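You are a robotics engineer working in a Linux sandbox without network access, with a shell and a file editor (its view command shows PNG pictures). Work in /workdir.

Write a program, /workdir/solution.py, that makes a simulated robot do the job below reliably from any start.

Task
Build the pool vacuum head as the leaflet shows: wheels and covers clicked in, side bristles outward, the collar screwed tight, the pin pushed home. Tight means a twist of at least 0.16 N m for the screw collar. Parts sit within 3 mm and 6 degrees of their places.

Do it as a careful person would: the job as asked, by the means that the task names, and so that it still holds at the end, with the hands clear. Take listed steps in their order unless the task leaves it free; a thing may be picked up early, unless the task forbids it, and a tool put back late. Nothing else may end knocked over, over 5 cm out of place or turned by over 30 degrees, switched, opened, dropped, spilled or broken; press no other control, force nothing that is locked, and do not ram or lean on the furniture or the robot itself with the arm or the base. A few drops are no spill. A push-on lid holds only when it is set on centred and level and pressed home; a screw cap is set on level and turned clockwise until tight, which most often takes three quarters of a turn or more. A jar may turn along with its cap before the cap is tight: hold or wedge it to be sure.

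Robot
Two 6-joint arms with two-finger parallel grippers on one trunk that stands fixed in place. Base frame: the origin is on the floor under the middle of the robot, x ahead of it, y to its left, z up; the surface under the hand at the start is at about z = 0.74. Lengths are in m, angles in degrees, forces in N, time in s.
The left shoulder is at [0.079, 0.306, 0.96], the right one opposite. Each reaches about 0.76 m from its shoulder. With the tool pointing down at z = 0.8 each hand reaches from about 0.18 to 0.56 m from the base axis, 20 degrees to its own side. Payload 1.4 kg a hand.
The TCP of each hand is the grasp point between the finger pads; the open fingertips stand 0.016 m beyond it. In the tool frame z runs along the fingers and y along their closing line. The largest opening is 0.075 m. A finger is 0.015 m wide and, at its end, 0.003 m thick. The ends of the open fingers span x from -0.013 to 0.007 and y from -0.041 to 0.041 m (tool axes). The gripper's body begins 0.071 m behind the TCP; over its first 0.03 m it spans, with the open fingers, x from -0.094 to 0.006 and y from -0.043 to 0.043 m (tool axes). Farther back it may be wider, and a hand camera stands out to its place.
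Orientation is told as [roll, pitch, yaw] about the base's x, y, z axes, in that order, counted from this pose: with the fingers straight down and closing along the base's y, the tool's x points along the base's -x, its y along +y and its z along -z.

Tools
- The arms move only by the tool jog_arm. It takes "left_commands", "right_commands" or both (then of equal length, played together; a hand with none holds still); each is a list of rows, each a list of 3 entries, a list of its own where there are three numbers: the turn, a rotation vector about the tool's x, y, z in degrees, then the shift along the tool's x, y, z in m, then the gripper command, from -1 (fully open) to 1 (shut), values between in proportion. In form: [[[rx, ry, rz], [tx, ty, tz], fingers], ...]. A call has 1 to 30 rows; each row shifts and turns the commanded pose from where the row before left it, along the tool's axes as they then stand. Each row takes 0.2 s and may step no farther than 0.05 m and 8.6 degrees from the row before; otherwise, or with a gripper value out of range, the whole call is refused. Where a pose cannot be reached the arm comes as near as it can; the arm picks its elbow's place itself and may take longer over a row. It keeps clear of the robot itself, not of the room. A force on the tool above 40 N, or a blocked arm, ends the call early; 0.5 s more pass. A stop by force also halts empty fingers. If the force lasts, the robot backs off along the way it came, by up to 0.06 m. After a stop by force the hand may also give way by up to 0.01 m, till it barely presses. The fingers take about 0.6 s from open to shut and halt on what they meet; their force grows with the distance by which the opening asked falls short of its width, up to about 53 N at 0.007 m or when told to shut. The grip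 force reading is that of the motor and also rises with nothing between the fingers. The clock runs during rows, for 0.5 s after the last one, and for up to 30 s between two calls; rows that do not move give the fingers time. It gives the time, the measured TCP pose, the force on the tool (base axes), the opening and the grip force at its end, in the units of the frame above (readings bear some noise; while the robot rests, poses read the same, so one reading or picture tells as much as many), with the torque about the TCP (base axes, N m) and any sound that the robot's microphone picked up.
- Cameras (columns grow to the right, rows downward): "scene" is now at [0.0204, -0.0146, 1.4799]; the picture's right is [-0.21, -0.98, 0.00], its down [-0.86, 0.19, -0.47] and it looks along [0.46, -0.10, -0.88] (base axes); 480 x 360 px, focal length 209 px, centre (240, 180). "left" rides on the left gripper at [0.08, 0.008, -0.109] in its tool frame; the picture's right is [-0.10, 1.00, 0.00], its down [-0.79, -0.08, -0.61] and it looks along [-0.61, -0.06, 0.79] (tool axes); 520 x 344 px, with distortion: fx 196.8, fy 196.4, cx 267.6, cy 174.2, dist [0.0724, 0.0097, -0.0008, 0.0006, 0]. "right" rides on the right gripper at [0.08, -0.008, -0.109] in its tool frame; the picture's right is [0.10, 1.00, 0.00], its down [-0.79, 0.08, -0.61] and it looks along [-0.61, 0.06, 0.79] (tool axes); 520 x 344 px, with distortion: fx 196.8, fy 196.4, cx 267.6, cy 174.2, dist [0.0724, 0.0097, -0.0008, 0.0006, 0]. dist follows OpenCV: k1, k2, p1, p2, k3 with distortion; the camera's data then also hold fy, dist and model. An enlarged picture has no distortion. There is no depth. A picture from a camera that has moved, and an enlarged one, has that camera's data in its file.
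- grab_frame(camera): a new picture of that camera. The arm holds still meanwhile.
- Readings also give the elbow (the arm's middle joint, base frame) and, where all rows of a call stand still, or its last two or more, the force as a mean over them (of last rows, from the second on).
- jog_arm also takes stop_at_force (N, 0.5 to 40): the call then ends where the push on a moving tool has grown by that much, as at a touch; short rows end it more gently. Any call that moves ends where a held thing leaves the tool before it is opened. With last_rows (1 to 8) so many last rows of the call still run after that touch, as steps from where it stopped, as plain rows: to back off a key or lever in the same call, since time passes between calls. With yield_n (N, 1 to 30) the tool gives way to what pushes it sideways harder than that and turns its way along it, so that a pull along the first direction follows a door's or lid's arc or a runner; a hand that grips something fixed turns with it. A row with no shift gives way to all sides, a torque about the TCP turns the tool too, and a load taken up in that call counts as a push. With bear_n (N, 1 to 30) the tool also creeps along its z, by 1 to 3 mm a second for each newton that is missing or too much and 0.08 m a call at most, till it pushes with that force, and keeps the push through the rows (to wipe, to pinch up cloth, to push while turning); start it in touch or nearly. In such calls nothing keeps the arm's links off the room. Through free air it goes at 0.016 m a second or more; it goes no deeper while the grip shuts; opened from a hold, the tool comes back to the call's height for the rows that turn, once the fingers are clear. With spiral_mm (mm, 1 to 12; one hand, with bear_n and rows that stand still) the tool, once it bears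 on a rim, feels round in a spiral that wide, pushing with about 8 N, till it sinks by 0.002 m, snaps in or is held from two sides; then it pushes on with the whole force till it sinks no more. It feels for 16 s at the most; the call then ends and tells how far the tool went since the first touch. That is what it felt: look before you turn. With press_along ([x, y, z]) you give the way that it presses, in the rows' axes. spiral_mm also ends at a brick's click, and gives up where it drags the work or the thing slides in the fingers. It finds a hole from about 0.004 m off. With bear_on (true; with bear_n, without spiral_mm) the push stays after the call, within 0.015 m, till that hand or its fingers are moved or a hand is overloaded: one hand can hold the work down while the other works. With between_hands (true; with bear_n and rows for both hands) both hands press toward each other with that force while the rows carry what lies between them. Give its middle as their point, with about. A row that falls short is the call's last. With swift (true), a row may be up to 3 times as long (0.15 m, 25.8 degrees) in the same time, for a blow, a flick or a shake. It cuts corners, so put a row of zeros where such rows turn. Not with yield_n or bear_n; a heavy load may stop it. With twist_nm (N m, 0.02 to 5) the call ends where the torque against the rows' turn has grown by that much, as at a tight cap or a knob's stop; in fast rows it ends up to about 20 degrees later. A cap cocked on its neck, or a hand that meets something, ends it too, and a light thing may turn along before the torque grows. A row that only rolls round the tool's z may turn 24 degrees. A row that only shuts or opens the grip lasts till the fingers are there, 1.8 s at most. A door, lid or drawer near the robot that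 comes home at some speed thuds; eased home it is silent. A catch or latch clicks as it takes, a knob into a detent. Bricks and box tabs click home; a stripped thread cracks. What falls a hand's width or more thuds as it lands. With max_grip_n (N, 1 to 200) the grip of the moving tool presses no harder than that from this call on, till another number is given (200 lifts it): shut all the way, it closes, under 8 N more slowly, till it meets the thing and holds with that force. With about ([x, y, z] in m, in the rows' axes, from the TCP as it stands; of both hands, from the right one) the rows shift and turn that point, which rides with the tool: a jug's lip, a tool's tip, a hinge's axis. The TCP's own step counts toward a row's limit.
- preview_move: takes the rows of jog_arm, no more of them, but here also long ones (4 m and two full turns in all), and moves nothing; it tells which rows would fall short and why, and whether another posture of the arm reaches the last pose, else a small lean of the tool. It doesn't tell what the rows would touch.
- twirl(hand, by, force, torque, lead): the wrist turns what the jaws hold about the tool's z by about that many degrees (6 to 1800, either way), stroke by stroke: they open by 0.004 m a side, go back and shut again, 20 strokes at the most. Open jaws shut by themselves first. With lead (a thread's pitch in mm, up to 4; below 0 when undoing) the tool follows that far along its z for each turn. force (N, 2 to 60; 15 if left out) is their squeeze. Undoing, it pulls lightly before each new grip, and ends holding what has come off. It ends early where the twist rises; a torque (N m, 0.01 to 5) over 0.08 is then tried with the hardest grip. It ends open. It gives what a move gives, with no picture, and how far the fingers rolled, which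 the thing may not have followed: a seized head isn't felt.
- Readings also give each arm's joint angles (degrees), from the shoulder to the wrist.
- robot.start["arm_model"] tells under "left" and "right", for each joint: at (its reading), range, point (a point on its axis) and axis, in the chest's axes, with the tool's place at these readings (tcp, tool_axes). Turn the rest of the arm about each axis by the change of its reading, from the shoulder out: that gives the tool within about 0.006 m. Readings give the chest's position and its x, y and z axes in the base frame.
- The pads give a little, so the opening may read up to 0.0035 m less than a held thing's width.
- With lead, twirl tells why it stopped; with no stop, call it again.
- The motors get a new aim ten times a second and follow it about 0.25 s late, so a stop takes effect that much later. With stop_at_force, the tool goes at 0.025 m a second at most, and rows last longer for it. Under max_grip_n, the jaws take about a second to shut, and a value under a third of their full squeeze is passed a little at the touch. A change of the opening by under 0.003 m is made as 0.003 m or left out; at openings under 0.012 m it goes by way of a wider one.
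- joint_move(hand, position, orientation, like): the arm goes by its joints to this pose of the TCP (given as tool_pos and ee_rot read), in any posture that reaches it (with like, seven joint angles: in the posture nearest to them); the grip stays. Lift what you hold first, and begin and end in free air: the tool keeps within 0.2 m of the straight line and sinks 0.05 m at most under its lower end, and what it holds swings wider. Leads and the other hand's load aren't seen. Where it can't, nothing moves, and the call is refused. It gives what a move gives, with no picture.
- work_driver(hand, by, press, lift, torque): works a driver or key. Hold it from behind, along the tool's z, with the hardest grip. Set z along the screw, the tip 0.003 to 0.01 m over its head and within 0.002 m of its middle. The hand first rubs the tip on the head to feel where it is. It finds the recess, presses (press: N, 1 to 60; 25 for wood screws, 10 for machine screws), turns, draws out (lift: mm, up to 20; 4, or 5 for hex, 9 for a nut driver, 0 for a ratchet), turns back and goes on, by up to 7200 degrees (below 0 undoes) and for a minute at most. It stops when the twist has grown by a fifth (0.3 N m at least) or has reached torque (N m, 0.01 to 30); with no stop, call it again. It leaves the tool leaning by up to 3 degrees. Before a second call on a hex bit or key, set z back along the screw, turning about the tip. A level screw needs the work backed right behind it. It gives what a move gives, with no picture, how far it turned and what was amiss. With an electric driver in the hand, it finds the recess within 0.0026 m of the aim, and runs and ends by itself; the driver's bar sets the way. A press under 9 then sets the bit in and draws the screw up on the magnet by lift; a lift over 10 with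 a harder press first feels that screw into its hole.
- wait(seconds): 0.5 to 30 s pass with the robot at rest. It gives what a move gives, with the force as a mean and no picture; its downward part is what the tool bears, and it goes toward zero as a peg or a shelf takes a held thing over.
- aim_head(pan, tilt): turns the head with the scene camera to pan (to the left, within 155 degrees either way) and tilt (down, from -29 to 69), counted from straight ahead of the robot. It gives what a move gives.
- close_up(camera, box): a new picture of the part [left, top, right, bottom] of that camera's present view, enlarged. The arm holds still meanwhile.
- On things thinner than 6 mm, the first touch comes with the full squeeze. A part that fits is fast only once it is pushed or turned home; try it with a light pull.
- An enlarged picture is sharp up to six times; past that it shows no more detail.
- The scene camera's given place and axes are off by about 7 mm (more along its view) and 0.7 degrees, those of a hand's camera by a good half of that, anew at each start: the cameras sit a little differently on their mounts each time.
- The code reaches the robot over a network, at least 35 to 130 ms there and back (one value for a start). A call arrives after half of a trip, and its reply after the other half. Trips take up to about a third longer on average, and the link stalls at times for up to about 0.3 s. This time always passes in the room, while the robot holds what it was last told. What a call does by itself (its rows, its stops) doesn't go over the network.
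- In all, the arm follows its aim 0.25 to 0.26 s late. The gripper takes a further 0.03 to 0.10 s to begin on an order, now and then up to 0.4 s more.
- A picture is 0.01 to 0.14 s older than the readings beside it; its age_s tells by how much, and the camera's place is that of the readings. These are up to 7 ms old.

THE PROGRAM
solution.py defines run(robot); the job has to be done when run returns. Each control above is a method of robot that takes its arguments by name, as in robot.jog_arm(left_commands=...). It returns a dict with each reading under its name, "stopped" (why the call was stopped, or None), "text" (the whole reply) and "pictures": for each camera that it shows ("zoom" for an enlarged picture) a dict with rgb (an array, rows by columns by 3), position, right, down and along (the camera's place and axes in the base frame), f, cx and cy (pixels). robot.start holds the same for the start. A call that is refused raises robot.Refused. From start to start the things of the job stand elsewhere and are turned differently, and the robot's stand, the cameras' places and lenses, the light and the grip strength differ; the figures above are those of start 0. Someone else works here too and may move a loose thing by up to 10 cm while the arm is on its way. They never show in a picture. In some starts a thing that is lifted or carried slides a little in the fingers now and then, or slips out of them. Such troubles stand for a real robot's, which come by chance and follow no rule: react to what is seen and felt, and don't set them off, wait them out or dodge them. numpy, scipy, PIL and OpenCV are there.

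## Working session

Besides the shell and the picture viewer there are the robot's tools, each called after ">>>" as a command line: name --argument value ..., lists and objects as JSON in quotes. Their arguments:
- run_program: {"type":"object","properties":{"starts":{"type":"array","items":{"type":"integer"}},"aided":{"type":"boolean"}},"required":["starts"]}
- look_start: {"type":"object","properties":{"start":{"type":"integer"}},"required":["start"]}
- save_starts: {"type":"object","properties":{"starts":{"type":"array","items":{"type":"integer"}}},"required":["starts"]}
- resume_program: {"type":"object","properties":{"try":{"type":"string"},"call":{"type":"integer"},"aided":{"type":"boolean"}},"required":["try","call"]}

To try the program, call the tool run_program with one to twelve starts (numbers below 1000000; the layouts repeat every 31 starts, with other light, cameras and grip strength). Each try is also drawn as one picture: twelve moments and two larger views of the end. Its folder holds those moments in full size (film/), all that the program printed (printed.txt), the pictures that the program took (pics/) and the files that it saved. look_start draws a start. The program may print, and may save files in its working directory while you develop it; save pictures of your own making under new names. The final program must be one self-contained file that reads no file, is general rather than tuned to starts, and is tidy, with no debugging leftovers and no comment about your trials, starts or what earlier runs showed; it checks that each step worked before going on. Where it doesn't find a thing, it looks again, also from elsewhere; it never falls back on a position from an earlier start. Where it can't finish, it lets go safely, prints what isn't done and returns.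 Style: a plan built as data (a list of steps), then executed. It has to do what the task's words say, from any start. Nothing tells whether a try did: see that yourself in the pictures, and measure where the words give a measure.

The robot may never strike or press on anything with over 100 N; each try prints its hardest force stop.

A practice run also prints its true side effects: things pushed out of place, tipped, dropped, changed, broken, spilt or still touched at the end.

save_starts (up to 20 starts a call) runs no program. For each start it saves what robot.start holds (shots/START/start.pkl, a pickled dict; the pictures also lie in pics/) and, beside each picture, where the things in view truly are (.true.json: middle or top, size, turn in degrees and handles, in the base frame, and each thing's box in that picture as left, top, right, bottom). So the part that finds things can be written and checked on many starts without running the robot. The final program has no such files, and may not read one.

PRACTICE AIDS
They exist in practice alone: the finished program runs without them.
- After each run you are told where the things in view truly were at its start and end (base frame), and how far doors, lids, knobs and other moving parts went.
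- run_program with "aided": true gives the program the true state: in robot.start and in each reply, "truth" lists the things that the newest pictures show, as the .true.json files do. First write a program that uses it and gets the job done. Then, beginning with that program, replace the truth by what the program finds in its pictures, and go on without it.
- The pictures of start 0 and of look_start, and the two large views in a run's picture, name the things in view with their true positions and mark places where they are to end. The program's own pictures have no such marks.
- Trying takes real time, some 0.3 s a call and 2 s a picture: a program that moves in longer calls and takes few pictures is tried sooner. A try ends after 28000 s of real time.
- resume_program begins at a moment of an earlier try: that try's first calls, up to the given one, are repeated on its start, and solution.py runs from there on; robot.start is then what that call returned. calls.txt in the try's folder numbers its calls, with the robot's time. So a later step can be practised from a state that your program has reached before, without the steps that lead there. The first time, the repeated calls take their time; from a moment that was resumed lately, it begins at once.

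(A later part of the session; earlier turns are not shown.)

```bash
cd /workdir; cat src/d_arm.py
```

```text
# ---------------------------------------------------------------- the arms

JOINTS = [0, 1, 3, 4, 5, 6]
STIFFNESS = np.array([80.0, 80, 80, 10, 10, 10])
MIDDLE = np.array([30, 35, 80, 60, 90, 0]) * DEG
PARKED = np.array([-105, 0, 105, 70, 90, 0]) * DEG
WIDEST = 75 * MM


class Trouble(Exception):
    """Something did not go as it should; the step may be tried again."""


class Halted(Trouble):
    """The robot ended a move early."""


class Chain:
    """An arm's joints: a turntable, three hinges in one plane and a wrist whose two axes cross."""

    def __init__(self, model, chest):
        q = np.radians(model['at'])[JOINTS]
        points, axes = np.array(model['point'])[JOINTS] + chest, np.array(model['axis'])[JOINTS]
        self.limits = np.radians(model['range'])[JOINTS].T
        self.mirror = -np.sign(axes[0, 2])
        self.root = np.array([*points[0, :2], points[1, 2]])
        wrist = points[4] + axes[4] * (axes[4] @ (points[5] - points[4]))
        links = np.diff([self.root, *points[1:4], wrist], axis=0) @ rz(-self.mirror * q[0])[:, ::2]
        self.stub, self.lengths = links[0, 0], np.hypot(*links[1:].T)
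        self.bend = np.arctan2(*links[2]) - q[1] - q[2]
        self.tcp = np.array(model['tool_axes']) @ (np.array(model['tcp']) + chest - wrist)

    def spans(self, q, longer=0):
        """The three links as vectors in the arm's plane."""
        a = np.cumsum(q[1:4]) + [0, self.bend, 0]
        return np.array([np.sin(a), 0 * a, np.cos(a)]).T * (self.lengths + longer)[:, None]

    def levers(self, q):
        """How far out from each hinge the hand's weight hangs."""
        out = self.spans(q)[:, 0] * [1, 1, 1.7]
        return np.r_[0, np.cumsum(out[::-1])[::-1], 0, 0]

    def frames(self, q, longer=0):
        A = rz(-self.mirror * q[0])
        points = self.root + np.cumsum([[self.stub, 0, 0], *self.spans(q, longer)], axis=0) @ A.T
        B = A @ ry(q[1:4].sum() - np.pi)
        return points, A, B, B @ rx(self.mirror * (q[4] - np.pi / 2))

    def fk(self, q, longer=0):
        points, _, _, C = self.frames(q, longer)
        R = C @ rz(self.mirror * q[5]) @ DOWN
        return pose(points[3] + R @ self.tcp, R)

    def jacobian(self, q, at=np.zeros(3)):
        """How the joints shift a point of the tool's frame, and turn the tool."""
        points, A, B, C = self.frames(q)
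        axes = np.array([-self.mirror * UP, A[:, 1], A[:, 1], A[:, 1], self.mirror * B[:, 0], self.mirror * C[:, 2]])
        return np.hstack([np.cross(axes, apply(self.fk(q), at) - [self.root, *points, points[3]]), axes]).T

    def ik(self, T):
        """Joint angles for one pose or many; the elbow's is negative where the pose is out of reach."""
        x, y, z = np.moveaxis(T[..., :3, 3] - T[..., :3, :3] @ self.tcp - self.root, -1, 0)
        heading, M = np.arctan2(y, x), np.moveaxis(T[..., :3, :3] @ DOWN, (-1, -2), (1, 0))
        out, across = np.cos(heading) * M[0] + np.sin(heading) * M[1], np.cos(heading) * M[1] - np.sin(heading) * M[0]
        pitch = np.arctan2(out[2], M[2, 2]) + np.pi
        a, b, c = self.lengths
        r, z = np.hypot(x, y) - self.stub - c * np.sin(pitch), z - c * np.cos(pitch)
        cos = (r * r + z * z - a * a - b * b) / (2 * a * b)
        elbow = np.arccos(np.clip(cos, -1, 1))
        shoulder = np.arctan2(r, z) - np.arctan2(b * np.sin(elbow), a + b * np.cos(elbow))
        return np.stack([-self.mirror * heading, shoulder, elbow - np.maximum(cos - 1, 0) - self.bend,
                         pitch - shoulder - elbow + self.bend,
                         np.pi / 2 - self.mirror * np.arcsin(np.clip(across[2], -1, 1)),
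                         self.mirror * np.arctan2(across[0], across[1])], -1)

    def bounds(self):
        low, high = self.limits[0] + 2 * DEG, self.limits[1] - 2 * DEG
        low[2], low[4], high[4] = max(low[2], 15 * DEG - self.bend), max(low[4], 25 * DEG), min(high[4], 155 * DEG)
        return low, high

    def leeway(self, q):
        """How far the tightest joint is from its end."""
        low, high = self.bounds()
        return np.minimum(q - low, high - q).min(-1)


class Calibration:
    """Where the tool truly is for given joint readings, learnt from views of the deck."""
    SPREAD = np.repeat([3 * DEG, 0.02, 0.08 * DEG, 0.04, 4 * MM, 10 * MM, 1.5 * DEG, 4 * MM, 1.5 * DEG],
                       [6, 6, 6, 6, 3, 3, 3, 3, 3])
    BACKLASH = np.array([-0.18, -0.05, -0.03, -0.08, -0.1, -0.06]) * DEG

    def __init__(self, chain):
        self.chain, self.views = chain, []
        self.use(np.zeros(len(self.SPREAD)))

    def use(self, values):
        self.values, e = values, values * self.SPREAD
        self.zero, self.scale, self.play, self.sag = e[:24].reshape(4, 6)
        self.longer = e[24:27]
        self.base = pose(self.chain.root + e[27:30], rot(e[30:33])) @ pose(-self.chain.root)
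        self.tool = pose(e[33:36], rot(e[36:39]))

    def pose(self, q, strain=0):
        q = q + self.zero + self.scale * (q - MIDDLE) + (self.play + self.BACKLASH) * strain \
            + self.sag * self.chain.levers(q)
        return self.base @ self.chain.fk(q, self.longer) @ self.tool

    def rough_joints(self, T):
        q = self.chain.ik(inv(self.base) @ T @ inv(self.tool))
        return q - self.zero - self.scale * (q - MIDDLE) - self.sag * self.chain.levers(MIDDLE)

    def joints(self, T, strain=0):
        """The readings at which the tool is at T, or as near as the arm gets."""
        wanted = self.rough_joints(T)
        q = np.clip(wanted, *self.chain.bounds())
        for _ in range(4):
            q = np.clip(q + wanted - self.rough_joints(self.pose(q, strain)), *self.chain.bounds())
        return q

    def learn(self, q, strain, T):
        def misfit(values):
            self.use(values)
            misses = [offset(self.pose(q, strain), T) for q, strain, T in self.views]
            return np.r_[(misses / np.repeat([0.6 * MM, 0.17 * DEG], 3)).ravel(), values]
        self.views.append((q, strain, T))
        self.use(least_squares(misfit, self.values, loss='soft_l1', f_scale=2.5, max_nfev=12, ftol=1e-3).x)


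class Friction:
    """How far each joint's command must lead for it to come to rest at a place, learnt from every move."""

    def __init__(self):
        self.terms = np.array([[0] * 6, [0.45, 1.9, 0.9, 1.3, 1.1, 1.0], [0] * 6, [0, 3, 1.5, 0, 0, 0]]).T * DEG
        self.spread = np.tile(np.diag(np.array([0.6, 0.4, 1.5, 1.5]) * DEG) ** 2, (6, 1, 1))

    @staticmethod
    def features(way, levers):
        out = levers - [0, 0.4, 0.25, 0, 0, 0]
        return np.array([np.ones(6), way, out, way * out]).T

    def lead(self, way, levers):
        return (self.terms * self.features(way, levers)).sum(1)

    def learn(self, way, levers, lead):
        self.spread += np.diag(np.array([0.03, 0.02, 0.02, 0.02]) * DEG) ** 2
        for j, x in enumerate(self.features(way, levers)):
            if way[j]:
                gain = self.spread[j] @ x / (x @ self.spread[j] @ x + (0.1 * DEG) ** 2)
                self.terms[j] += gain * np.clip(lead[j] - self.terms[j] @ x, -1.5 * DEG, 1.5 * DEG)
                self.spread[j] -= np.outer(gain, x @ self.spread[j])


class Arm:
    def __init__(self, robot, side):
        self.robot, self.side = robot, side
        self.chain = Chain(robot.start['arm_model'][side], np.array(robot.start['chest position']))
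        self.calibration, self.friction = Calibration(self.chain), Friction()
        self.lens = robot.start['pictures'][side]
        self.sounds, self.fingers, self.load = [], -1.0, 0.0
        self.take(robot.start)
        self.aim = self.q
        self.mount = inv(self.chain.fk(self.q)) @ given_pose(self.lens)

    def take(self, reply):
        position, turn, self.opening = (reply[f'{self.side}_{key}'] for key in ('tool_pos', 'ee_rot', 'gripper_width'))
        self.q = self.chain.ik(pose(position, Rotation.from_euler('xyz', turn, degrees=True).as_matrix() @ DOWN))
        self.reply = reply
        self.sounds += [str(value) for key, value in reply.items() if 'sound' in key and value]
        dev_reply(self, reply)  # DEV

    @property
    def strain(self):
        """Which way each motor pulls, from -1 to 1."""
        return np.clip((self.aim - self.q) / (np.array([0.3, 1, 0.8, 0.8, 0.8, 0.8]) * DEG), -1, 1)

    @property
    def T(self):
        return self.calibration.pose(self.q, self.strain)

    def picture(self, around=None, zoom=2.2):
        """The camera's whole view, or the part around a point, enlarged."""
        camera, size = self.T @ self.mount, np.array(self.lens['rgb'].shape[1::-1])
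        box, distance = [2, 0, size[0] - 2, size[1]], (camera[2, 3] - TABLE) / max(0.6, -camera[2, 2])
        if around is not None:
            point = apply(inv(camera), around)
            u = point[:2] / max(0.05, point[2])
            u = u * (1 + self.lens['dist'][0] * (u @ u)) * self.lens['f'] + [self.lens['cx'], self.lens['cy']]
            corner = np.clip(u - size / zoom / 2, 0, size - size / zoom)
            box = np.r_[corner, corner + size / zoom]
        shot = self.robot.close_up(camera=self.side, box=[int(v) for v in box])['pictures']['zoom']
        return Picture(shot, camera, distance)

    def send(self, aims, **options):
        """Commands these joint angles, one a row."""
        rows, A = [], self.chain.fk(self.aim)
        for self.aim in np.clip(aims, self.chain.limits[0] + 0.005, self.chain.limits[1] - 0.005):
            B = self.chain.fk(self.aim)
            turn, shift = rotvec(A[:3, :3].T @ B[:3, :3]), (B - A)[:3, 3] @ A[:3, :3]
            n = int(max(norm(turn) / (8.4 * DEG), norm(shift) / 0.049)) + 1
            rows += [[list(turn / n / DEG), list(shift @ rot(turn * i / n) / n), self.fingers] for i in range(n)]
            A = B
        for i in range(0, len(rows), 30):
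            self.take(self.robot.jog_arm(**{f'{self.side}_commands': rows[i:i + 30]}, **options))
            reason = self.reply['stopped'] or next((key for key in self.reply if 'out of reach' in key), None)
            if reason:
                self.aim = self.q
                raise Halted(reason)

    def lead(self, way, q):
        sag = self.chain.jacobian(q)[2] * self.load / STIFFNESS
        return self.friction.lead(way, self.chain.levers(q)) + sag

    def follow(self, path, pace=4 * DEG, moving=None, learn=True):
        """Goes through these joint angles and comes to rest at the last; joints that hardly move are left alone."""
        path = np.vstack([self.q, path])
        along = np.r_[0, np.cumsum(abs(np.diff(path, axis=0)).max(1) + 1e-9)]
        left = np.cumsum(np.r_[0, np.minimum(pace, np.array([0.5, 1.2, 2.3]) * DEG), [pace] * int(along[-1] / pace)])
        stops = np.r_[0, along[-1] - left[left < along[-1]][::-1]]
        Q = np.array([np.interp(stops, along, joint) for joint in path.T]).T
        way, ways = np.zeros(6), []
        for i in range(len(Q) - 1):
            ahead = Q[min(i + 3, len(Q) - 1)] - Q[i]
            way = np.where(abs(ahead) > 0.15 * DEG, np.sign(ahead), np.where(way, way, np.sign(Q[-1] - Q[i])))
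            ways.append(way)
        moving = np.ptp(Q, axis=0) > 0.3 * DEG if moving is None else moving
        aims = [Q[0] + self.lead(0.8 * ways[0], Q[0])] + [q + self.lead(way, q) for q, way in zip(Q[1:], ways)]
        self.send(np.where(moving, aims + aims[-1:], self.aim))
        way = way * (moving & (way * (self.q - Q[max(0, len(Q) - 5)]) > 0.7 * DEG) & learn)
        dev_move(self, path, way)  # DEV
        self.friction.learn(way, self.chain.levers(self.q), self.aim - self.q - self.lead(way, self.q)
                            + self.friction.lead(way, self.chain.levers(self.q)))

    def line(self, T, pace=3 * DEG, learn=True):
        """Moves the tool straight to T."""
        start = self.T
        step = offset(start, T)
        n = int(max(norm(step[:3]) / 0.015, norm(step[3:]) / (5 * DEG))) + 1
        way = np.sign(self.calibration.joints(T, self.strain) - self.q)
        still = abs(self.calibration.joints(T, self.strain) - self.q) < 0.3 * DEG
        strain = np.where(still, self.strain, way)
        path = [self.calibration.joints(moved(start, step * i / n), strain) for i in range(1, n + 1)]
        self.follow(np.where(still, self.q, path), pace, ~still, learn)

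    def corrections(self, T, at, joints, axis=UP):
        """The turns of these joints that bring a point of the tool, and its turn about the axis, to those of T."""
        now, J = self.T, self.chain.jacobian(self.q, at)
        J = np.vstack([J[:3], axis @ J[3:] * 0.04])
        miss = np.r_[apply(T, at) - apply(now, at), axis @ offset(now, T)[3:] * 0.04]
        turns = np.zeros(6)
        turns[joints] = np.linalg.lstsq(J[:len(joints), joints], miss[:len(joints)], rcond=1e-3)[0]
        return turns, abs(turns) * np.linalg.norm(J[:len(joints)], axis=0)

    def nudge(self, turns, moving):
        """Turns joints by small angles. They jump when they start from rest, so each takes a run-up."""
        goal, way = self.q + turns, np.sign(turns)
        way[1] = 1
        short = moving & (way * turns < 0.9 * DEG)
        if short.any():
            self.follow(self.q + short * (turns - way * 1.3 * DEG), moving=short)
        self.follow(np.where(moving, goal, self.q), moving=moving)

    def press(self, force, at, beyond=np.zeros(3), rows=6):
        """Pushes with that force (base axes) at a point of the tool, having gone on by `beyond`."""
        J = self.chain.jacobian(self.q, at)
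        goal = self.q + np.linalg.solve(J, np.r_[beyond, 0, 0, 0])
        torque = J[:3].T @ force
        way = np.clip(torque / STIFFNESS / (2 * DEG), -1, 1) * [1, 1, 1, 0, 0, 0]
        self.send([*np.linspace(self.aim, goal + torque / STIFFNESS + self.lead(way, goal), rows + 1)[1:]])

    def relax(self, rows=3):
        self.send(np.linspace(self.aim, self.q + self.lead(np.zeros(6), self.q), rows + 1)[1:])

    def open(self, width):
        self.fingers = float(np.clip(1 - 2 * width / WIDEST, -1, 1))
        self.send([self.aim] * 3)

    def shut(self, squeeze):
        self.fingers = 1.0
        self.send([self.aim] * 5, max_grip_n=squeeze)

    def resume(self):
        """Gives the robot the commanded pose anew, as rows only tell it changes."""
        T = self.chain.fk(self.aim)
        turn = Rotation.from_matrix(T[:3, :3] @ DOWN).as_euler('xyz', degrees=True)
        self.take(self.robot.joint_move(hand=self.side, position=list(T[:3, 3]), orientation=list(turn),
                                        like=list(np.insert(self.aim / DEG, 2, 0))))
```

```bash
cd /workdir; cat src/e_bench.py src/f_plan.py
```

```text
# ---------------------------------------------------------------- what is where

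def surroundings_shape():
    """The room that the leaflet takes up behind the deck."""
    s = Shape()
    for i in range(6):
        s.box((255 + 15 * i, 420), (-225, 225), (0, 50 + 50 * i), False)
    return s


LEAFLET = surroundings_shape()
PEDESTAL = block_shape(145, 430, 155), pose((0, 0, TABLE))


def level(T):
    return turned(T, turn_onto(T[:3, 2], UP))


def apart(A, B):
    return norm((A - B)[:2, 3])


@dataclass(eq=False)
class Thing:
    kind: Kind
    T: np.ndarray


class Bench:
    """The deck, the parts fitted to it (in its frame) and the loose things on the table."""

    def __init__(self, robot):
        self.robot, self.deck, self.middle = robot, None, None
        self.fitted, self.loose, self.mistaken = [], [], []

    def assembly(self):
        return [(DECK.shape, self.deck)] + [(part.kind.shape, self.deck @ part.T) for part in self.fitted]

    def solids(self, without=None, near=None):
        things = [(t.kind.shape, t.T) for t in self.loose if t is not without]
        return [(s, T) for s, T in self.assembly() + things
                if near is None or apart(T, near) < (0.3 if s in (DECK.shape, TRAY.shape) else 0.15)]

    def obstacles(self, without=None):
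        return self.solids(without) + [(LEAFLET, pose(self.middle)), PEDESTAL]

    def on_table(self, P, inset=0.0):
        x, y = np.moveaxis(P[..., :2] - self.middle[:2], -1, 0)
        return ((x > inset - 0.195) & (x < 0.42 - inset) & (abs(y) < 0.645 - inset)
                & ((x < 0.265 - inset) | (abs(y) > 0.235 + inset)))

    def missing(self, kind):
        return max(1, len(kind.seats)) - sum(t.kind is kind for t in self.loose + self.fitted)

    def overview(self):
        """Finds the deck and the loose things with the scene camera."""
        pic = mosaic(self.robot)
        P = pic.ground(TABLE + PLATE)
        ahead = ((abs(P[..., 0] - 0.42) < 0.32) & (abs(P[..., 1]) < 0.5)).astype(np.float32)
        guesses = [DECK.lying(rz(a * DEG), *pic.on_plane(u, UP * (TABLE + PLATE))[:2])
                   for u in blobs(pic, DECK, ahead, 1) for a in range(-40, 41, 2)]
        if not guesses:
            raise Trouble('the deck is not in sight')
        others = []
        T = search(DECK_PLATE, 'blue', guesses, pic, others, 0.14)[0][1]
        T = fit(DECK_PLATE, T, [pic], belief((10, 10, 8), (0.2, 0.2, 5)), others, (10, 6, 3), tone='blue')[0]
        T, quality, _ = fit(DECK.shape, T, [pic], belief((10, 10, 8), (0.2, 0.2, 5)), others, (3, 2))
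        if quality < 0.2:
            raise Trouble('the deck is not in sight')
        flat = shifted(level(T), UP * (TABLE + PLATE - T[2, 3]))
        pic.T = flat @ inv(T) @ pic.T
        if self.deck is None or apart(flat, self.deck) > 0.02 or angle(flat[:3, :3].T @ self.deck[:3, :3]) > 3 * DEG:
            self.deck = flat
        if self.middle is None:
            self.middle = np.array([*flat[:2, 3], TABLE])
        self.survey(pic, [], 2.0, self.mistaken)

    def survey(self, pic, hand, radius, mistaken=(), around=None):
        """Finds anew all the loose things that the picture shows within that radius."""
        P = pic.ground(TABLE + 0.015)
        around = pose(self.middle) if around is None else around
        free = self.on_table(P) & (np.linalg.norm(P[..., :2] - around[:2, 3], axis=2) < radius)
        self.loose = [t for t in self.loose if apart(t.T, around) > radius - 0.02 or t.kind in (TRAY, STAND) and hand
                      or share_seen(t.kind.shape, t.T, pic, hand + self.solids(t, t.T)) < 0.7]
        for shape, T in hand + self.assembly():
            free &= cv2.dilate(pic.cover(shape, T), np.ones((5, 5))) == 0
        for kinds in ([FORK], [SWIVEL], [COLLAR], [TRAY], [RING, COVER, PIN], [STAND], [BRUSH, WEIGHT, WHEEL]):
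            kinds = [kind for kind in kinds if self.missing(kind) > 0]
            unclaimed = free.copy()
            for thing in self.loose:
                if thing.kind not in (TRAY, STAND) or STAND in kinds:
                    unclaimed &= cv2.dilate(pic.cover(thing.kind.shape, thing.T), np.ones((5, 5))) == 0
            found = [f for kind in kinds for f in self.candidates(kind, pic, hand, unclaimed.astype(np.float32))]
            for score, kind, T in sorted(found, key=lambda f: f[1].plain - f[0]):
                if (self.missing(kind) > 0 and score > kind.plain and not self.taken(kind, T, pic)
                        and not any(k is kind and apart(T, M) < 0.025 for k, M in mistaken)):
                    self.loose.append(Thing(kind, T))
                    dev_fit('survey', kind.name, score, T)  # DEV

    def candidates(self, kind, pic, hand, free):
        heights = {FORK: (0.02, 0.06, 0.11), SWIVEL: (0.01, 0.055)}.get(kind, [kind.lying(np.eye(3), 0, 0)[2, 3] - TABLE])
        for u in blobs(pic, kind, free, 14 if kind.tone in ('white', 'grey', 'dark') else 3 + self.missing(kind)):
            places = [pic.on_plane(u, UP * (TABLE + h)) for h in heights]
            guesses = [T for p in places for T in kind.guesses(*p[:2], {TRAY: 5, FORK: 30}.get(kind, 15))]
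            others = hand + [(t.kind.shape, t.T) for t in self.loose
                             if t.kind in (FORK, SWIVEL) and apart(t.T, guesses[0]) < 0.2]
            score, T = match(kind, guesses, pic, others, 0.13 if kind is TRAY else 0.025)[0]
            if share_seen(kind.shape, T, pic, others) > 0.35:
                yield score, kind, T

    def taken(self, kind, T, pic):
        """Whether another thing already accounts for that place or for that part of the picture."""
        mask = pic.cover(kind.shape, T)
        return any(apart(T, t.T) < 0.024 or (mask & pic.cover(t.kind.shape, t.T)).sum() > 0.6 * mask.sum()
                   for t in self.loose if (t.kind.tone == 'card') == (kind.tone == 'card'))

    def inspect(self, arm, thing, rough):
        """Measures a loose thing with the hand's camera; False if it is not there."""
        kind, hand = thing.kind, [(hand_shape(arm.opening), arm.T)]
        others, poses = hand + self.solids(thing, thing.T), [thing.T]
        if rough:
            wide = arm.picture()
            poses = [T for _, T in match(kind, kind.guesses(*thing.T[:2, 3], 12), wide, hand, 0.03, 5)]
        close = arm.picture(poses[0][:3, 3], 1.7 if kind is FORK else 2.5)
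        found = []
        for T in poses:
            info = belief((5, 5, 3), (4, 4, 8) if kind is WHEEL else (1, 1, 8))
            T, quality, _ = fit(kind.shape, T, [close], info, others, (4, 2, 1, 0.6), prior=kind.settled(T))
            found.append((rating(kind, T, quality, close, others), quality, T))
        score, quality, T = max(found, key=lambda f: f[0])
        dev_fit('inspect', kind.name, (score, quality), T, close, kind.shape, others)  # DEV
        if quality < 0.22 or score < 0.7 * kind.plain:
            return False
        thing.T = kind.like(T, thing.T)
        if rough:
            self.check_neighbours(wide, hand, thing)
        return True

    def check_neighbours(self, pic, hand, thing):
        for other in self.loose:
            if other is not thing and apart(other.T, thing.T) < 0.16:
                others = hand + self.solids(other, other.T)
                if share_seen(other.kind.shape, other.T, pic, others) > 0.7:
                    score, T = match(other.kind, [other.T], pic, hand, 0.025)[0]
                    if score > other.kind.plain:
                        other.T = T

    def sight_deck(self, pics, hand, reach):
        """The deck's pose, within reach of where it was, in a whole and an enlarged picture; and how well it fits."""
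        wide, others, found = pics[0], hand + self.assembly()[1:], []
        rough = reach > 0.01
        for roll in (0, -3, 3, -6, 6, -10, 10) if rough else (0,):
            T = wide.T @ pose(R=rz(roll * DEG)) @ inv(wide.T) @ self.deck
            if rough:
                T = search(DECK_PLATE, 'blue', [T], wide, others, reach)[0][1]
                T = fit(DECK_PLATE, T, [wide], belief(15, 4), others, (14, 9, 5, 3), tone='blue')[0]
            else:
                T = search(DECK.shape, 'blue', [T], wide, others, reach)[0][1]
            found.append(fit(DECK.shape, T, [wide], belief(4, 1), others, (3, 2)))
            if found[-1][1] > 0.45:
                break
        T = max(found, key=lambda f: f[1])[0]
        T, quality, _ = fit(DECK.shape, T, pics, belief(3, 1), others, (2, 1.2, 0.7))
        dev_fit('deck', 'deck', quality, T, pics[-1], DECK.shape, others)  # DEV
        return T, quality


# ---------------------------------------------------------------- room to move

def cloud(shape, gap):
    """Points, about gap apart, along the edges and across the faces of the shape's solids."""
    points = []
    for corners in shape.corners:
        for a, b, c in corners[ConvexHull(corners).simplices]:
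            n = int(max(norm(a - b), norm(b - c), norm(c - a)) / gap) + 1
            w = grid(np.arange(n + 1), np.arange(n + 1)) / n
            w = w[w.sum(1) <= 1.001]
            points.append(a + w @ [b - a, c - a])
    points = np.vstack(points)
    points = points[np.argsort(-np.linalg.norm(points - points.mean(0), axis=1))]
    return points[np.unique(np.round(points / gap), axis=0, return_index=True)[1]].astype(np.float32)


@lru_cache(maxsize=64)
def finger_cloud(width):
    """The fingers, shut on a thing of that width and let go of it."""
    shut, loose = (cloud(finger_shape(w), 4 * MM) for w in (width, min(WIDEST, width + 14 * MM)))
    keep = np.arange(len(shut)) % 4 == 0
    return np.r_[shut[(shut[:, 2] > 0) | keep], loose[loose[:, 2] > 0], loose[loose[:, 2] <= 0][::3]]


def body_cloud():
    s = Shape()
    s.box((-94, 8), (-47, 47), (-105, -68), False)
    s.drum(38, -200, -105, at=(-44, 0))
    s.box((66, 97), (-23, 23), (-128, -95), False)
    s.box((0, 66), (-15, 15), (-135, -112), False)
    return cloud(s, 15 * MM)


BODY = body_cloud()
EYE = np.array([80, 0, -109]) * MM


def placed(poses, points):
    poses = poses.astype(np.float32)
    return points @ poses[..., :3, :3].swapaxes(-1, -2) + poses[..., None, :3, 3]


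class Relief:
    """The height of whatever stands on the table, with a narrow, a middling and a wide margin around it."""
    CELL, CORNER = 2 * MM, np.float32([-0.4, -1.0])

    def __init__(self, solids):
        top = np.full((1000, 700), TABLE, np.float32)
        for P in sorted((apply(T, c) for shape, T in solids for c in shape.corners), key=lambda P: P[:, 2].max()):
            hull = cv2.convexHull(np.round((P[:, :2] - self.CORNER) / self.CELL).astype(np.int32))
            cv2.fillConvexPoly(top, hull, float(max(TABLE, P[:, 2].max())))
        self.maps = [cv2.dilate(top, cv2.getStructuringElement(cv2.MORPH_ELLIPSE, (n, n))) for n in (3, 9, 19)]

    def gap(self, P, margin):
        """How high the lowest of the points P is over what is under it."""
        cell = np.clip((P[..., :2] - self.CORNER) / self.CELL + 0.5, 0, [699, 999]).astype(int)
        return (P[..., 2] - self.maps[margin][cell[..., 1], cell[..., 0]]).min(-1)


def reach_cost(arm, tools, shifts):
    """How awkward the tool poses are for the arm, also when so shifted; infinite where it can't take them."""
    leeway = np.min([arm.chain.leeway(arm.calibration.rough_joints(pose(d) @ tools)) for d in shifts], 0)
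    lean = np.arccos(np.clip(-tools[..., 2, 2], -1, 1))
    cost = (lean / (30 * DEG)) ** 2 + (np.maximum(0, 22 * DEG - leeway) / (14 * DEG)) ** 2
    return np.where((leeway > 2 * DEG) & (lean < 58 * DEG), cost, np.inf)


def crowding_cost(tools, width, relief):
    """How near the hand comes to things, and whether they block its camera; infinite where it would touch."""
    fingers, body = placed(tools, finger_cloud(width)), placed(tools, BODY)
    sight = placed(tools, np.float32(np.linspace(EYE, FINGERTIPS, 14)[:-2]))
    cost = 0.8 * (relief.gap(fingers, 1) < 0) + 1.0 * (relief.gap(body, 2) < 15 * MM) + 1.5 * (relief.gap(sight, 0) < 0)
    return np.where((relief.gap(fingers, 0) > 0.5 * MM) & (relief.gap(body, 1) > 5 * MM), cost, np.inf)


def hold_costs(arm, poses, turns, holds, relief, shifts):
    """For each pose of a part and each hold: the cost with the best of the turns, and the tool's pose."""
    turns = np.array([pose(R=R) for R in turns])
    tools = np.array(poses)[:, None, None] @ turns @ np.array([hold.tool for hold in holds])[:, None]
    cost = reach_cost(arm, tools, shifts)
    rank = np.argsort(np.argsort(cost, -1), -1)
    cost[rank >= max(3, 200 // len(poses))] = np.inf
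    for i, hold in enumerate(holds):
        open_ = np.isfinite(cost[:, i])
        if open_.any():
            cost[:, i][open_] += hold.cost + crowding_cost(tools[:, i][open_], hold.width, relief)
    best = cost.argmin(-1)[..., None]
    return np.take_along_axis(cost, best, -1)[..., 0], np.take_along_axis(tools, best[..., None, None], 2)[:, :, 0]


class Route:
    """The cheapest ways to bring a part of some kind to a seat, if need be by setting it down on the way."""
    RELAY = 4.0
    LIFTS = (UP * 0, UP * 0.045)

    def __init__(self, bench, arms, kind, seat):
        self.bench, self.arms, self.kind, self.seat = bench, arms, kind, seat
        self.spots = None

    def to_seat(self, arm, holds, relief):
        kind, inward = self.kind, self.bench.deck[:3, :3] @ self.kind.inward
        before = -inward * (kind.gates[0] + 12) * MM
        T = shifted(self.bench.deck @ self.seat, -inward * kind.short * MM)
        cost, tools = hold_costs(arm, [T], kind.either or kind.same, holds, relief, (0 * UP, before, before + UP * 0.02))
        return np.where([hold.fits for hold in holds], cost[0], np.inf), tools[0]

    def find_spots(self, thing):
        """Poses in which to set the part down, and what it costs to go on from each."""
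        kind, relief = self.kind, Relief(self.bench.obstacles(thing))
        places = grid(np.arange(0.24, 0.62, 0.012), np.arange(-0.4, 0.4, 0.012), [TABLE + MM])
        radius = np.linalg.norm(np.vstack(kind.shape.corners)[:, :2], axis=1).max()
        ring = np.c_[np.r_[circle(12), circle(6) / 2] * radius, np.zeros(18)]
        places = places[self.bench.on_table(places, radius + 0.015) & (relief.gap(places[:, None] + ring, 2) > 0)]
        places = places[spread(places[:, :2], 24, np.linalg.norm(places[:, :2] - [0.3, 0], axis=1).argmin(), 0.04)]
        poses = [kind.lying(rz(a * DEG) @ R, x, y, 0) for x, y, _ in places for R in kind.rests[:kind.steady]
                 for a in range(0, max(1, kind.period if kind is not FORK else 360), 30)]
        there = np.array([hold_costs(arm, poses, kind.same, kind.pinches, relief, self.LIFTS)[0] for arm in self.arms])
        onward = direct = np.array([self.to_seat(arm, kind.pinches, relief)[0] for arm in self.arms])
        for _ in range(3):
            rest = self.RELAY + (there + onward[:, None]).min((0, 2))
            onward = np.minimum(direct, (there + rest[:, None]).min(1))
        self.spots = np.array(poses), rest, onward

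    def pick(self, thing, near=None):
        """The cost, the arm, the hold and the tool's pose with which to take the thing; best near a given pose."""
        relief, options = Relief(self.bench.obstacles(thing)), []
        for i, arm in enumerate(self.arms):
            cost, tools = hold_costs(arm, [thing.T], self.kind.same, self.kind.pinches, relief, self.LIFTS)
            onward = self.spots[2][i] if self.spots else self.to_seat(arm, self.kind.pinches, relief)[0]
            for c, hold, tool in zip(cost[0] + onward, self.kind.pinches, tools[0]):
                far = near is not None and (near[0] is not arm or angle(tool[:3, :3].T @ near[1][:3, :3]) > 15 * DEG)
                options.append((c + 0.7 * far, arm, hold, tool))
        return min(options, key=lambda o: o[0])

    def choose(self, things):
        """The thing that is best taken next."""
        costs = [self.pick(thing)[0] for thing in things]
        if min(costs) > self.RELAY + 1 and not self.spots:
            self.find_spots(things[int(np.argmin(costs))])
            return self.choose(things)
        note('choose', np.array(costs), bool(self.spots))  # DEV
        return things[int(np.argmin(costs))]

    def place(self, arm, hold):
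        """Where to take a part that is so held: the tool's pose there, and whether that is at the seat."""
        relief = Relief(self.bench.obstacles())
        (cost,), (tool,) = self.to_seat(arm, [hold], relief)
        if cost > self.RELAY + 2:
            if not self.spots:
                self.find_spots(None)
            poses, rest, _ = self.spots
            costs, tools = hold_costs(arm, poses, self.kind.same, [hold], relief, self.LIFTS)
            costs = costs[:, 0] + np.minimum(rest, 50) + 2 * np.linalg.norm(poses[:, :2, 3] - arm.T[:2, 3], axis=1)
            if costs.min() < cost:
                return tools[costs.argmin(), 0], False
        if not np.isfinite(cost):
            raise Trouble('there is no place within reach for it')
        return tool, True


def spread(points, count, first, least=0.0):
    """Indices of up to so many points that lie far from each other."""
    chosen, distance = [first], np.linalg.norm(points - points[first], axis=1)
    while len(chosen) < count and distance.max() > least:
        chosen.append(distance.argmax())
        distance = np.minimum(distance, np.linalg.norm(points - points[chosen[-1]], axis=1))
    return chosen


def viewpoints(arm, point, distances, relief, clear=0.03):
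    """Tool poses from which the hand's camera looks down at the point past the fingertips, and their joints."""
    sight = unit([-0.42, 0, 0.9])
    tools = np.array([pose(point, rz(h) @ ry(-a) @ rx(b) @ DOWN) @ pose(-EYE - sight * d) for h, a, b, d in
                      grid(np.arange(0, 360, 15) * DEG, np.array([-25, -10, 5, 20, 35]) * DEG,
                           np.array([-20, 0, 20]) * DEG, distances)])
    q = arm.calibration.rough_joints(tools)
    good = arm.chain.leeway(q) > 12 * DEG
    good[good] = relief.gap(placed(tools[good], np.r_[BODY, finger_cloud(WIDEST)]), 2) > clear
    return tools[good], q[good]


def way_over(arm, goal, relief, load):
    """The lowest path by which the tool, with a load's points, passes from over its place to over the goal."""
    points = np.r_[BODY, finger_cloud(round(arm.opening, 3))[::3], load].astype(np.float32)
    ends, best = (arm.T, goal), (np.inf, None)
    for height in np.arange(min(T[2, 3] for T in ends), 1.1, 0.012):
        a, b = (arm.calibration.joints(shifted(T, UP * max(0, height - T[2, 3]))) for T in ends)
        middle = arm.calibration.pose((a + b) / 2)
        outward = unit((middle[:3, 3] - arm.chain.root) * [1, 1, 0])
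        for detour in (0, -0.06, 0.06, -0.12, -0.18) if apart(*ends) > 0.12 else (0,):
            via = arm.calibration.joints(shifted(middle, outward * detour + UP * max(0, height - middle[2, 3])))
            path = np.r_[np.linspace(a, via, 16), np.linspace(via, b, 16)[1:]]
            cost = height + 0.15 * abs(detour)
            if cost < best[0] and relief.gap(placed(np.array([arm.calibration.pose(q) for q in path]), points),
                                             2).min() > 12 * MM:
                best = cost, (a, via, b)
        if height > best[0]:
            break
    if best[1] is None:
        raise Trouble('there is no free way')
    return best[1]
```

```bash
cd /workdir; cat src/g_job.py dev/hooks.py dev/main1.py tools/build.py
```

```text
# ---------------------------------------------------------------- the work

class Lost(Trouble):
    """A part is not where it should be, on the table or in the hand."""


class Worker:
    def __init__(self, robot):
        self.robot, self.bench = robot, Bench(robot)
        self.arms = [Arm(robot, 'left'), Arm(robot, 'right')]
        self.arm, self.kind, self.hold = None, None, None

    # -- getting about

    def hand(self):
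        return [(hand_shape(self.arm.opening), self.arm.T)]

    def held(self):
        """The pose of the part in the hand."""
        return self.arm.T @ inv(self.hold.tool)

    def travel(self, goal):
        """Goes up, over all that is in the way, and down to the goal."""
        arm = self.arm
        load = apply(inv(self.hold.tool), cloud(self.kind.shape, 12 * MM)) if self.hold else np.zeros((0, 3))
        start, via, end = way_over(arm, goal, Relief(self.bench.obstacles()), load)
        if norm(offset(arm.T, arm.calibration.pose(start))[:3]) > 5 * MM:
            arm.line(arm.calibration.pose(start))
        arm.follow([via, end], 5 * DEG)
        if norm(offset(arm.calibration.pose(end), goal)[:3]) > 5 * MM:
            arm.line(goal)

    def park(self):
        if self.arm:
            self.travel(self.arm.calibration.pose(PARKED))
        self.arm = None

    def use(self, arm):
        if arm is not self.arm:
            self.park()
            self.arm = arm

    def trim(self, T, at, joints, tolerance, tries=5):
        """Brings a point of the tool to its place in T by small turns of these joints."""
        for _ in range(tries):
            turns, misses = self.arm.corrections(T, at, joints)
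            note('trim', misses * 1e3)  # DEV
            if misses.max() < tolerance:
                return
            self.arm.nudge(turns, misses > 0.7 * tolerance)

    # -- getting ready

    def clear_view(self):
        for arm in self.arms:
            raised = arm.calibration.joints(shifted(arm.T, UP * max(0, 1.0 - arm.T[2, 3])))
            arm.follow([raised, np.r_[-60 * DEG, PARKED[1:]], PARKED], 6 * DEG)

    def survey(self):
        self.park()
        self.bench.overview()

    def find_fingers(self):
        """Corrects the camera's place on the hand by the outline of the fingers."""
        arm, fits = self.arm, []
        for width in (0.025, 0.055):
            arm.open(width)
            pic, fingers = arm.picture(apply(arm.T, np.array([0, 0, -5 * MM])), 2.7), finger_shape(arm.opening)
            pic.T, along = arm.mount, arm.mount[:3, 2]
            pic.maps['dark'] = ramp(pic.image.max(2), 150, 110)
            starts = search(fingers, 'dark', [pose(along * d * MM) for d in (-5, 0, 5)], pic, (), 0.012, along)
            T, quality, _ = max((fit(fingers, T, [pic], belief(4, 0.4), (), (3, 2, 1, 0.5), pose()) for _, T in starts),
                                key=lambda f: f[1])
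            dev_fit('fingers', arm.side, quality, T, pic, fingers, ())  # DEV
            if quality > 0.5:
                fits.append(offset(pose(), T))
        arm.open(WIDEST)
        if fits:
            arm.mount = inv(moved(pose(), np.mean(fits, 0))) @ arm.mount
        return bool(fits)

    def calibrate(self, arm):
        """Learns where the tool truly is from views of the deck in many postures."""
        self.use(arm)
        relief, deck = Relief(self.bench.obstacles()), self.bench.deck
        side = np.sign(arm.chain.root[1])
        points = [apply(deck, np.array([0, y * side, 0])) for y in (0.11, 0.02, -0.06)]
        fingers_found, tried = False, []
        for count in range(14):
            close = len(arm.calibration.views) >= 3
            found = [viewpoints(arm, p, (0.21, 0.27) if close else (0.27, 0.33), relief, 0.03 if close else 0.06)
                     for p in points]
            tools, q = (np.concatenate(x) for x in zip(*found))
            gaps = [np.linalg.norm((q - other) * [1.5, 1.5, 1, 1, 1.5, 0.5], axis=1) for other in tried]
            best = np.min(gaps, 0).argmax() if tried else reach_cost(arm, tools, [0 * UP]).argmin()
            tried.append(q[best])
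            self.travel(tools[best])
            fingers_found = fingers_found or self.find_fingers()
            pics = [arm.picture(), arm.picture(apply(arm.T, np.array([0.01, 0, 0.09])), 1.8)]
            T, quality = self.bench.sight_deck(pics, self.hand(), 0.025 if close else 0.055)
            note('calib', '%.2f' % quality, offset(arm.T, deck @ inv(T) @ arm.T) / np.repeat([MM, DEG], 3))  # DEV
            if fingers_found and quality > 0.35:
                arm.calibration.learn(arm.q, arm.strain, deck @ inv(T) @ arm.T)
            if len(arm.calibration.views) >= 9:
                return
        if len(arm.calibration.views) < 5:
            raise Trouble('the hand camera does not make out the deck')

    # -- taking a part

    def take(self, route):
        kind = route.kind
        things = [t for t in self.bench.loose if t.kind is kind]
        if not things:
            raise Lost(f'no {kind.name} is in sight')
        thing, near = route.choose(things), None
        for _ in range(4):
            cost, arm, hold, tool = route.pick(thing, near)
            if not np.isfinite(cost):
                raise Trouble(f'the {kind.name} is out of reach')
            above = shifted(tool, UP * max(0.04, kind.top(thing.T) + 0.045 - tool[2, 3]))
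            if near and arm is near[0] and apart(tool, near[1]) < 0.03 and angle(tool[:3, :3].T @ near[1][:3, :3]) < 0.35:
                break
            self.use(arm)
            arm.resume()
            arm.fingers = -1.0
            self.travel(above)
            if not self.bench.inspect(arm, thing, True):
                self.bench.loose.remove(thing)
                raise Lost(f'the {kind.name} is not where it was')
            near = arm, tool
        note('take', kind.name, arm.side, '%.1f' % cost, 'at', thing.T[:3, 3] * 1e3, 'w', hold.width, 'q', arm.calibration.joints(tool) / DEG)  # DEV
        grasp = inv(thing.T) @ tool
        arm.fingers = 1 - 2 * min(WIDEST, hold.width + 18 * MM) / WIDEST
        arm.line(shifted(tool, UP * (above[2, 3] - tool[2, 3] - 0.02)))
        for step in (lambda: arm.line(thing.T @ grasp), lambda: self.trim(thing.T @ grasp, FINGERTIPS, [1, 3, 4, 5], kind.aim * MM)):
            if not self.bench.inspect(arm, thing, False):
                arm.line(above)
                raise Lost(f'the {kind.name} is not where it was')
            step()
        arm.shut(kind.squeeze)
        note('grip', arm.opening * 1e3, hold.width * 1e3, arm.reply[arm.side + '_grasp_force'])  # DEV
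        if not -4.5 * MM < arm.opening - hold.width < 2.5 * MM:
            arm.open(min(WIDEST, hold.width + 18 * MM))
            arm.line(above)
            raise Trouble(f'the fingers did not shut on the {kind.name} as they should')
        self.bench.loose.remove(thing)
        twin = min((thing.T @ pose(R=S) for S in kind.same), key=lambda T: angle((inv(T @ hold.tool) @ tool)[:3, :3]))
        grasp = inv(twin) @ arm.T
        centred = grasp @ pose([0, apply(inv(grasp) @ hold.tool, FINGERTIPS)[1], 0])
        self.kind, self.hold = kind, replace(hold, tool=centred)
        arm.load = kind.weight
        arm.line(shifted(arm.T, UP * 0.025))
        self.sight_held()

    def sight_held(self, pic=None, others=()):
        """Measures how the part sits in the fingers."""
        kind, arm, T = self.kind, self.arm, self.held()
        pic = pic or arm.picture(T[:3, 3], kind.zoom)
        others = self.hand() + list(others)
        info = belief((2, 1, 2), (1.5, 4, 1.5), arm.T[:3, :3])
        best = fit(kind.shape, T, [pic], info, others, (3, 1.5, 0.7))
        dev_fit('held', kind.name, best[1], best[0], pic, kind.shape, others)  # DEV
        note('held', '%.2f' % best[1], offset(inv(arm.T) @ T, inv(arm.T) @ best[0]) / np.repeat([MM, DEG], 3), 'w %.1f' % (arm.opening * 1e3))  # DEV
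        self.hold = replace(self.hold, tool=inv(best[0]) @ arm.T)

    def let_go(self, rise=0.04):
        arm, width = self.arm, self.hold.width
        arm.load, self.hold = 0.0, None
        arm.relax()
        arm.open(min(WIDEST, width + 14 * MM))
        arm.line(shifted(arm.T, UP * rise))

    def set_down(self, tool):
        arm, kind = self.arm, self.kind
        part = tool @ inv(self.hold.tool)
        self.travel(shifted(tool, UP * 0.018))
        self.sight_held()
        arm.line(shifted(part @ self.hold.tool, -UP * 2 * MM), learn=False)
        thing = Thing(kind, kind.settled(self.held()))
        self.let_go()
        self.bench.loose.append(thing)

    # -- putting it in its seat

    def sight_seat(self, reach=6 * MM):
        """Measures the deck and the held part in the same pictures."""
        arm, kind = self.arm, self.kind
        pics = [arm.picture(), arm.picture(self.held()[:3, 3], kind.zoom)]
        T, quality = self.bench.sight_deck(pics, self.hand() + [(kind.shape, self.held())], reach)
        note('deck', '%.2f' % quality, offset(self.bench.deck, T) / np.repeat([MM, DEG], 3))  # DEV
        self.bench.deck = T
        self.sight_held(pics[1], self.bench.assembly())

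    def insert(self, seat, tool):
        arm, kind, bench = self.arm, self.kind, self.bench
        inward = np.array(kind.inward)
        seated = inv(bench.deck) @ tool @ inv(self.hold.tool)
        seated[:3, 3] = seat[:3, 3]
        nose = seated[:3, :3].T @ inward * kind.nose * MM

        def goal(before):
            return bench.deck @ shifted(seated, -inward * before * MM) @ self.hold.tool

        def standing():
            """How far the part's nose is before the seat and beside its way there, in mm."""
            miss = (apply(inv(bench.deck) @ self.held(), nose) - apply(seated, nose)) / MM
            note('standing', miss, rotvec((inv(bench.deck) @ self.held() @ inv(seated))[:3, :3]) / DEG, 'F', np.array(arm.reply[arm.side + '_wrist_force']))  # DEV
            return -miss @ inward, norm(miss - inward * (miss @ inward))

        self.travel(goal(kind.gates[0] + 16))
        self.sight_seat(12 * MM)
        for gate in kind.gates:
            for _ in range(4):
                arm.line(goal(gate + 4.5))
                self.sight_seat()
                standing()  # DEV
                for _ in range(6):
                    at = apply(inv(self.hold.tool), nose)
                    turns, misses = arm.corrections(goal(gate - 1), at, [1, 3, 4, 5] if kind.period else [1, 3, 4])
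                    note('align', misses * 1e3)  # DEV
                    if misses[3:].max() < 0.55 * MM:
                        break
                    arm.nudge(turns, (misses > 0.4 * MM) & (np.arange(6) > 2))
                dip = arm.corrections(goal(max(-1, gate - 5)), at, [1, 3, 4])[0][1]
                arm.follow(arm.q + np.eye(6)[1] * dip, moving=np.arange(6) == 1, learn=False)
                self.sight_seat()
                before, beside = standing()
                if before < gate - 2 and beside < 1.8:
                    break
                arm.line(goal(gate + 14), learn=False)
            else:
                raise Trouble(f'the {kind.name} does not go in')
        arm.line(goal(kind.short), learn=False)
        for force in (0.5, 1) if kind.push else ():
            before = standing()[0]
            way = bench.deck[:3, :3] @ inward
            arm.press(way * kind.push * force, apply(inv(self.hold.tool), nose * 0), way * max(0, before) * MM)
            arm.send([arm.aim] * 2)
            self.sight_seat()
            standing()  # DEV
        part = self.held()
        self.let_go()
        pics = [arm.picture(), arm.picture(part[:3, 3], kind.zoom)]
        bench.deck, _ = bench.sight_deck(pics, self.hand() + [(kind.shape, part)], 6 * MM)
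        others = self.hand() + bench.assembly()
        T, quality, _ = fit(kind.shape, bench.deck @ seated, pics[1:], belief(2, 2), others, (4, 2, 1, 0.6))
        dev_fit('seated', kind.name, quality, T, pics[1], kind.shape, others, bench.deck @ seated)  # DEV
        note('SEATED', kind.name, '%.2f' % quality, offset(seated, inv(bench.deck) @ T) / np.repeat([MM, DEG], 3), arm.sounds)  # DEV
        arm.sounds = []
        bench.fitted.append(Thing(kind, seated))

    def mount_part(self, kind, seat):
        route = Route(self.bench, self.arms, kind, seat)
        for _ in range(4):
            if not self.hold:
                self.take(route)
            tool, at_seat = route.place(self.arm, self.hold)
            note('place', at_seat, tool[:3, 3] * 1e3, 'q', self.arm.calibration.joints(tool) / DEG)  # DEV
            if at_seat:
                return self.insert(seat, tool)
            self.set_down(tool)
        raise Trouble(f'the {kind.name} could not be brought to its seat')


import pickle, time, traceback, os
np.set_printoptions(precision=1, suppress=True, linewidth=220)
DEV = dict(moves=[], fits=[], t=0, n=0, keys=set(), log=None, calls=0)
def note(*a):
    if DEV['log'] is None: DEV['log'] = open('log.txt', 'w')
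    print('%4d %5.0f' % (DEV['calls'], DEV['t']), *a, file=DEV['log'], flush=True)
def dev_reply(arm, r):
    DEV['t'] = r['time']
    new = set(r) - DEV['keys']; DEV['keys'] |= set(r)
    if new and len(new) < 6: note('KEYS', {k: str(r[k])[:150] for k in new})
    if r.get('stopped'): note('STOPPED', r['stopped'], '|', r['text'][:300].replace('\n', ' '))
    for k in r:
        if 'sound' in k and r[k]: note('SOUND', r[k])
def dev_move(arm, path, way):
    DEV['moves'].append(dict(t=DEV['t'], side=arm.side, q0=path[0], goal=path[-1], q=arm.q, aim=arm.aim, way=way, load=arm.load))
def dev_fit(stage, name, q, T, pic=None, shape=None, others=(), extra=None):
    if pic is None: return
    DEV['n'] += 1; os.makedirs('ov', exist_ok=True); im = pic.rgb.copy()
    for p in visible(shape, T, pic, others, 6)[1]: cv2.circle(im, tuple(np.round(p * 16).astype(int)), 8, (255, 0, 0), -1, cv2.LINE_AA, 4)
    cv2.putText(im, '%d %s %s %s' % (DEV['n'], stage, name, np.round(q, 2).tolist()), (3, 14), 0, .5, (0, 255, 0), 1)
    cv2.imwrite('ov/%03d_%s_%s.jpg' % (DEV['n'], stage, name), im[..., ::-1])
    if stage != 'deck': note('   fit', DEV['n'], stage, name, np.round(q, 2).tolist(), T[:3, 3] * 1e3)
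    if stage in ('inspect', 'held', 'seated'):
        DEV['fits'].append(dict(n=DEV['n'], stage=stage, name=name, q=q, T=T, jpg=cv2.imencode('.jpg', pic.rgb, [1, 93])[1], f=pic.f, c=pic.centre, cam=pic.T, tool=others[0][1], w=DEV['w'].arm.opening, deck=DEV['w'].bench.deck, extra=extra))
class Counting:
    def __init__(s, robot): s.r = robot; s.start = robot.start; s.Refused = robot.Refused
    def __getattr__(s, k):
        def f(**kw):
            DEV['calls'] += 1
            return getattr(s.r, k)(**kw)
        return f
def dev_state(w, name):
    S = dict(calls=DEV['calls'], arms=[{k: getattr(a, k) for k in ('aim', 'q', 'mount', 'fingers', 'load', 'opening')} | dict(cal=a.calibration.values, views=a.calibration.views, fr=(a.friction.terms, a.friction.spread)) for a in w.arms],
             arm=w.arm and w.arm.side, deck=w.bench.deck, middle=w.bench.middle, loose=[(t.kind.name, t.T) for t in w.bench.loose], fitted=[(t.kind.name, t.T) for t in w.bench.fitted],
             start={k: v for k, v in DEV['start'].items() if k not in ('pictures', 'text', 'truth')} | dict(pictures={k: dict(v, rgb=v['rgb'].shape) for k, v in DEV['start']['pictures'].items()}))
    os.makedirs('state', exist_ok=True); pickle.dump(S, open('state/%s.pkl' % name, 'wb')); note('STATE', name)
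def dev_restore(robot, S):
    now = robot.start; st = S['start']; robot.start = DEV['start'] = dict(st, pictures={k: dict(v, rgb=np.zeros(v['rgb'], np.uint8)) for k, v in st['pictures'].items()})
    w = Worker(robot); K = {k.name: k for k in PARTS + [TRAY, STAND]}
    for a, s in zip(w.arms, S['arms']):
        for k in ('aim', 'q', 'mount', 'fingers', 'load', 'opening'): setattr(a, k, s[k])
        a.calibration.use(s['cal']); a.calibration.views = s['views']; a.friction.terms, a.friction.spread = s['fr']
        if a.side == S['arm']: w.arm = a
    b = w.bench; b.deck, b.middle = S['deck'], S['middle']; b.loose = [Thing(K[n], T) for n, T in S['loose']]; b.fitted = [Thing(K[n], T) for n, T in S['fitted']]
    DEV['calls'] = S['calls']
    return w
def dev_save():
    pickle.dump(dict(moves=DEV['moves'], fits=DEV['fits']), open('data.pkl', 'wb'))
def run(robot):
    robot = Counting(robot); DEV['start'] = robot.start
    w = DEV['w'] = Worker(robot)
    try:
        w.clear_view(); w.survey()
        note('missing', [k.name for k in PARTS if w.bench.missing(k)])
        for arm in w.arms[::-1]: w.calibrate(arm)
        dev_state(w, 'calibrated')
        for kind, i in [(WHEEL, 2), (WEIGHT, 2), (COVER, 2), (BRUSH, 1)]:
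            w.mount_part(kind, kind.seats[i]); dev_state(w, kind.name + str(i))
    except Exception:
        note(traceback.format_exc()); print(traceback.format_exc()[-400:])
    dev_save()
"""build.py [main file] [state.pkl]: development build; build.py final: the clean one."""
import sys,glob,os,base64,re
os.chdir('/workdir')
src=''.join(open(f).read() for f in sorted(glob.glob('src/*.py')))
if sys.argv[1]=='final':
    src=''.join(l for l in src.splitlines(True) if not l.rstrip().endswith('# DEV'))
else:
    src+=open('dev/hooks.py').read()
    if len(sys.argv)>2: src+='STATE = pickle.loads(__import__("base64").b64decode(%r))\n'%base64.b64encode(open(sys.argv[2],'rb').read())
    src+=open(sys.argv[1]).read()
open('solution.py','w').write(src); compile(src,'solution.py','exec'); print(len(src.splitlines()),'lines')
```

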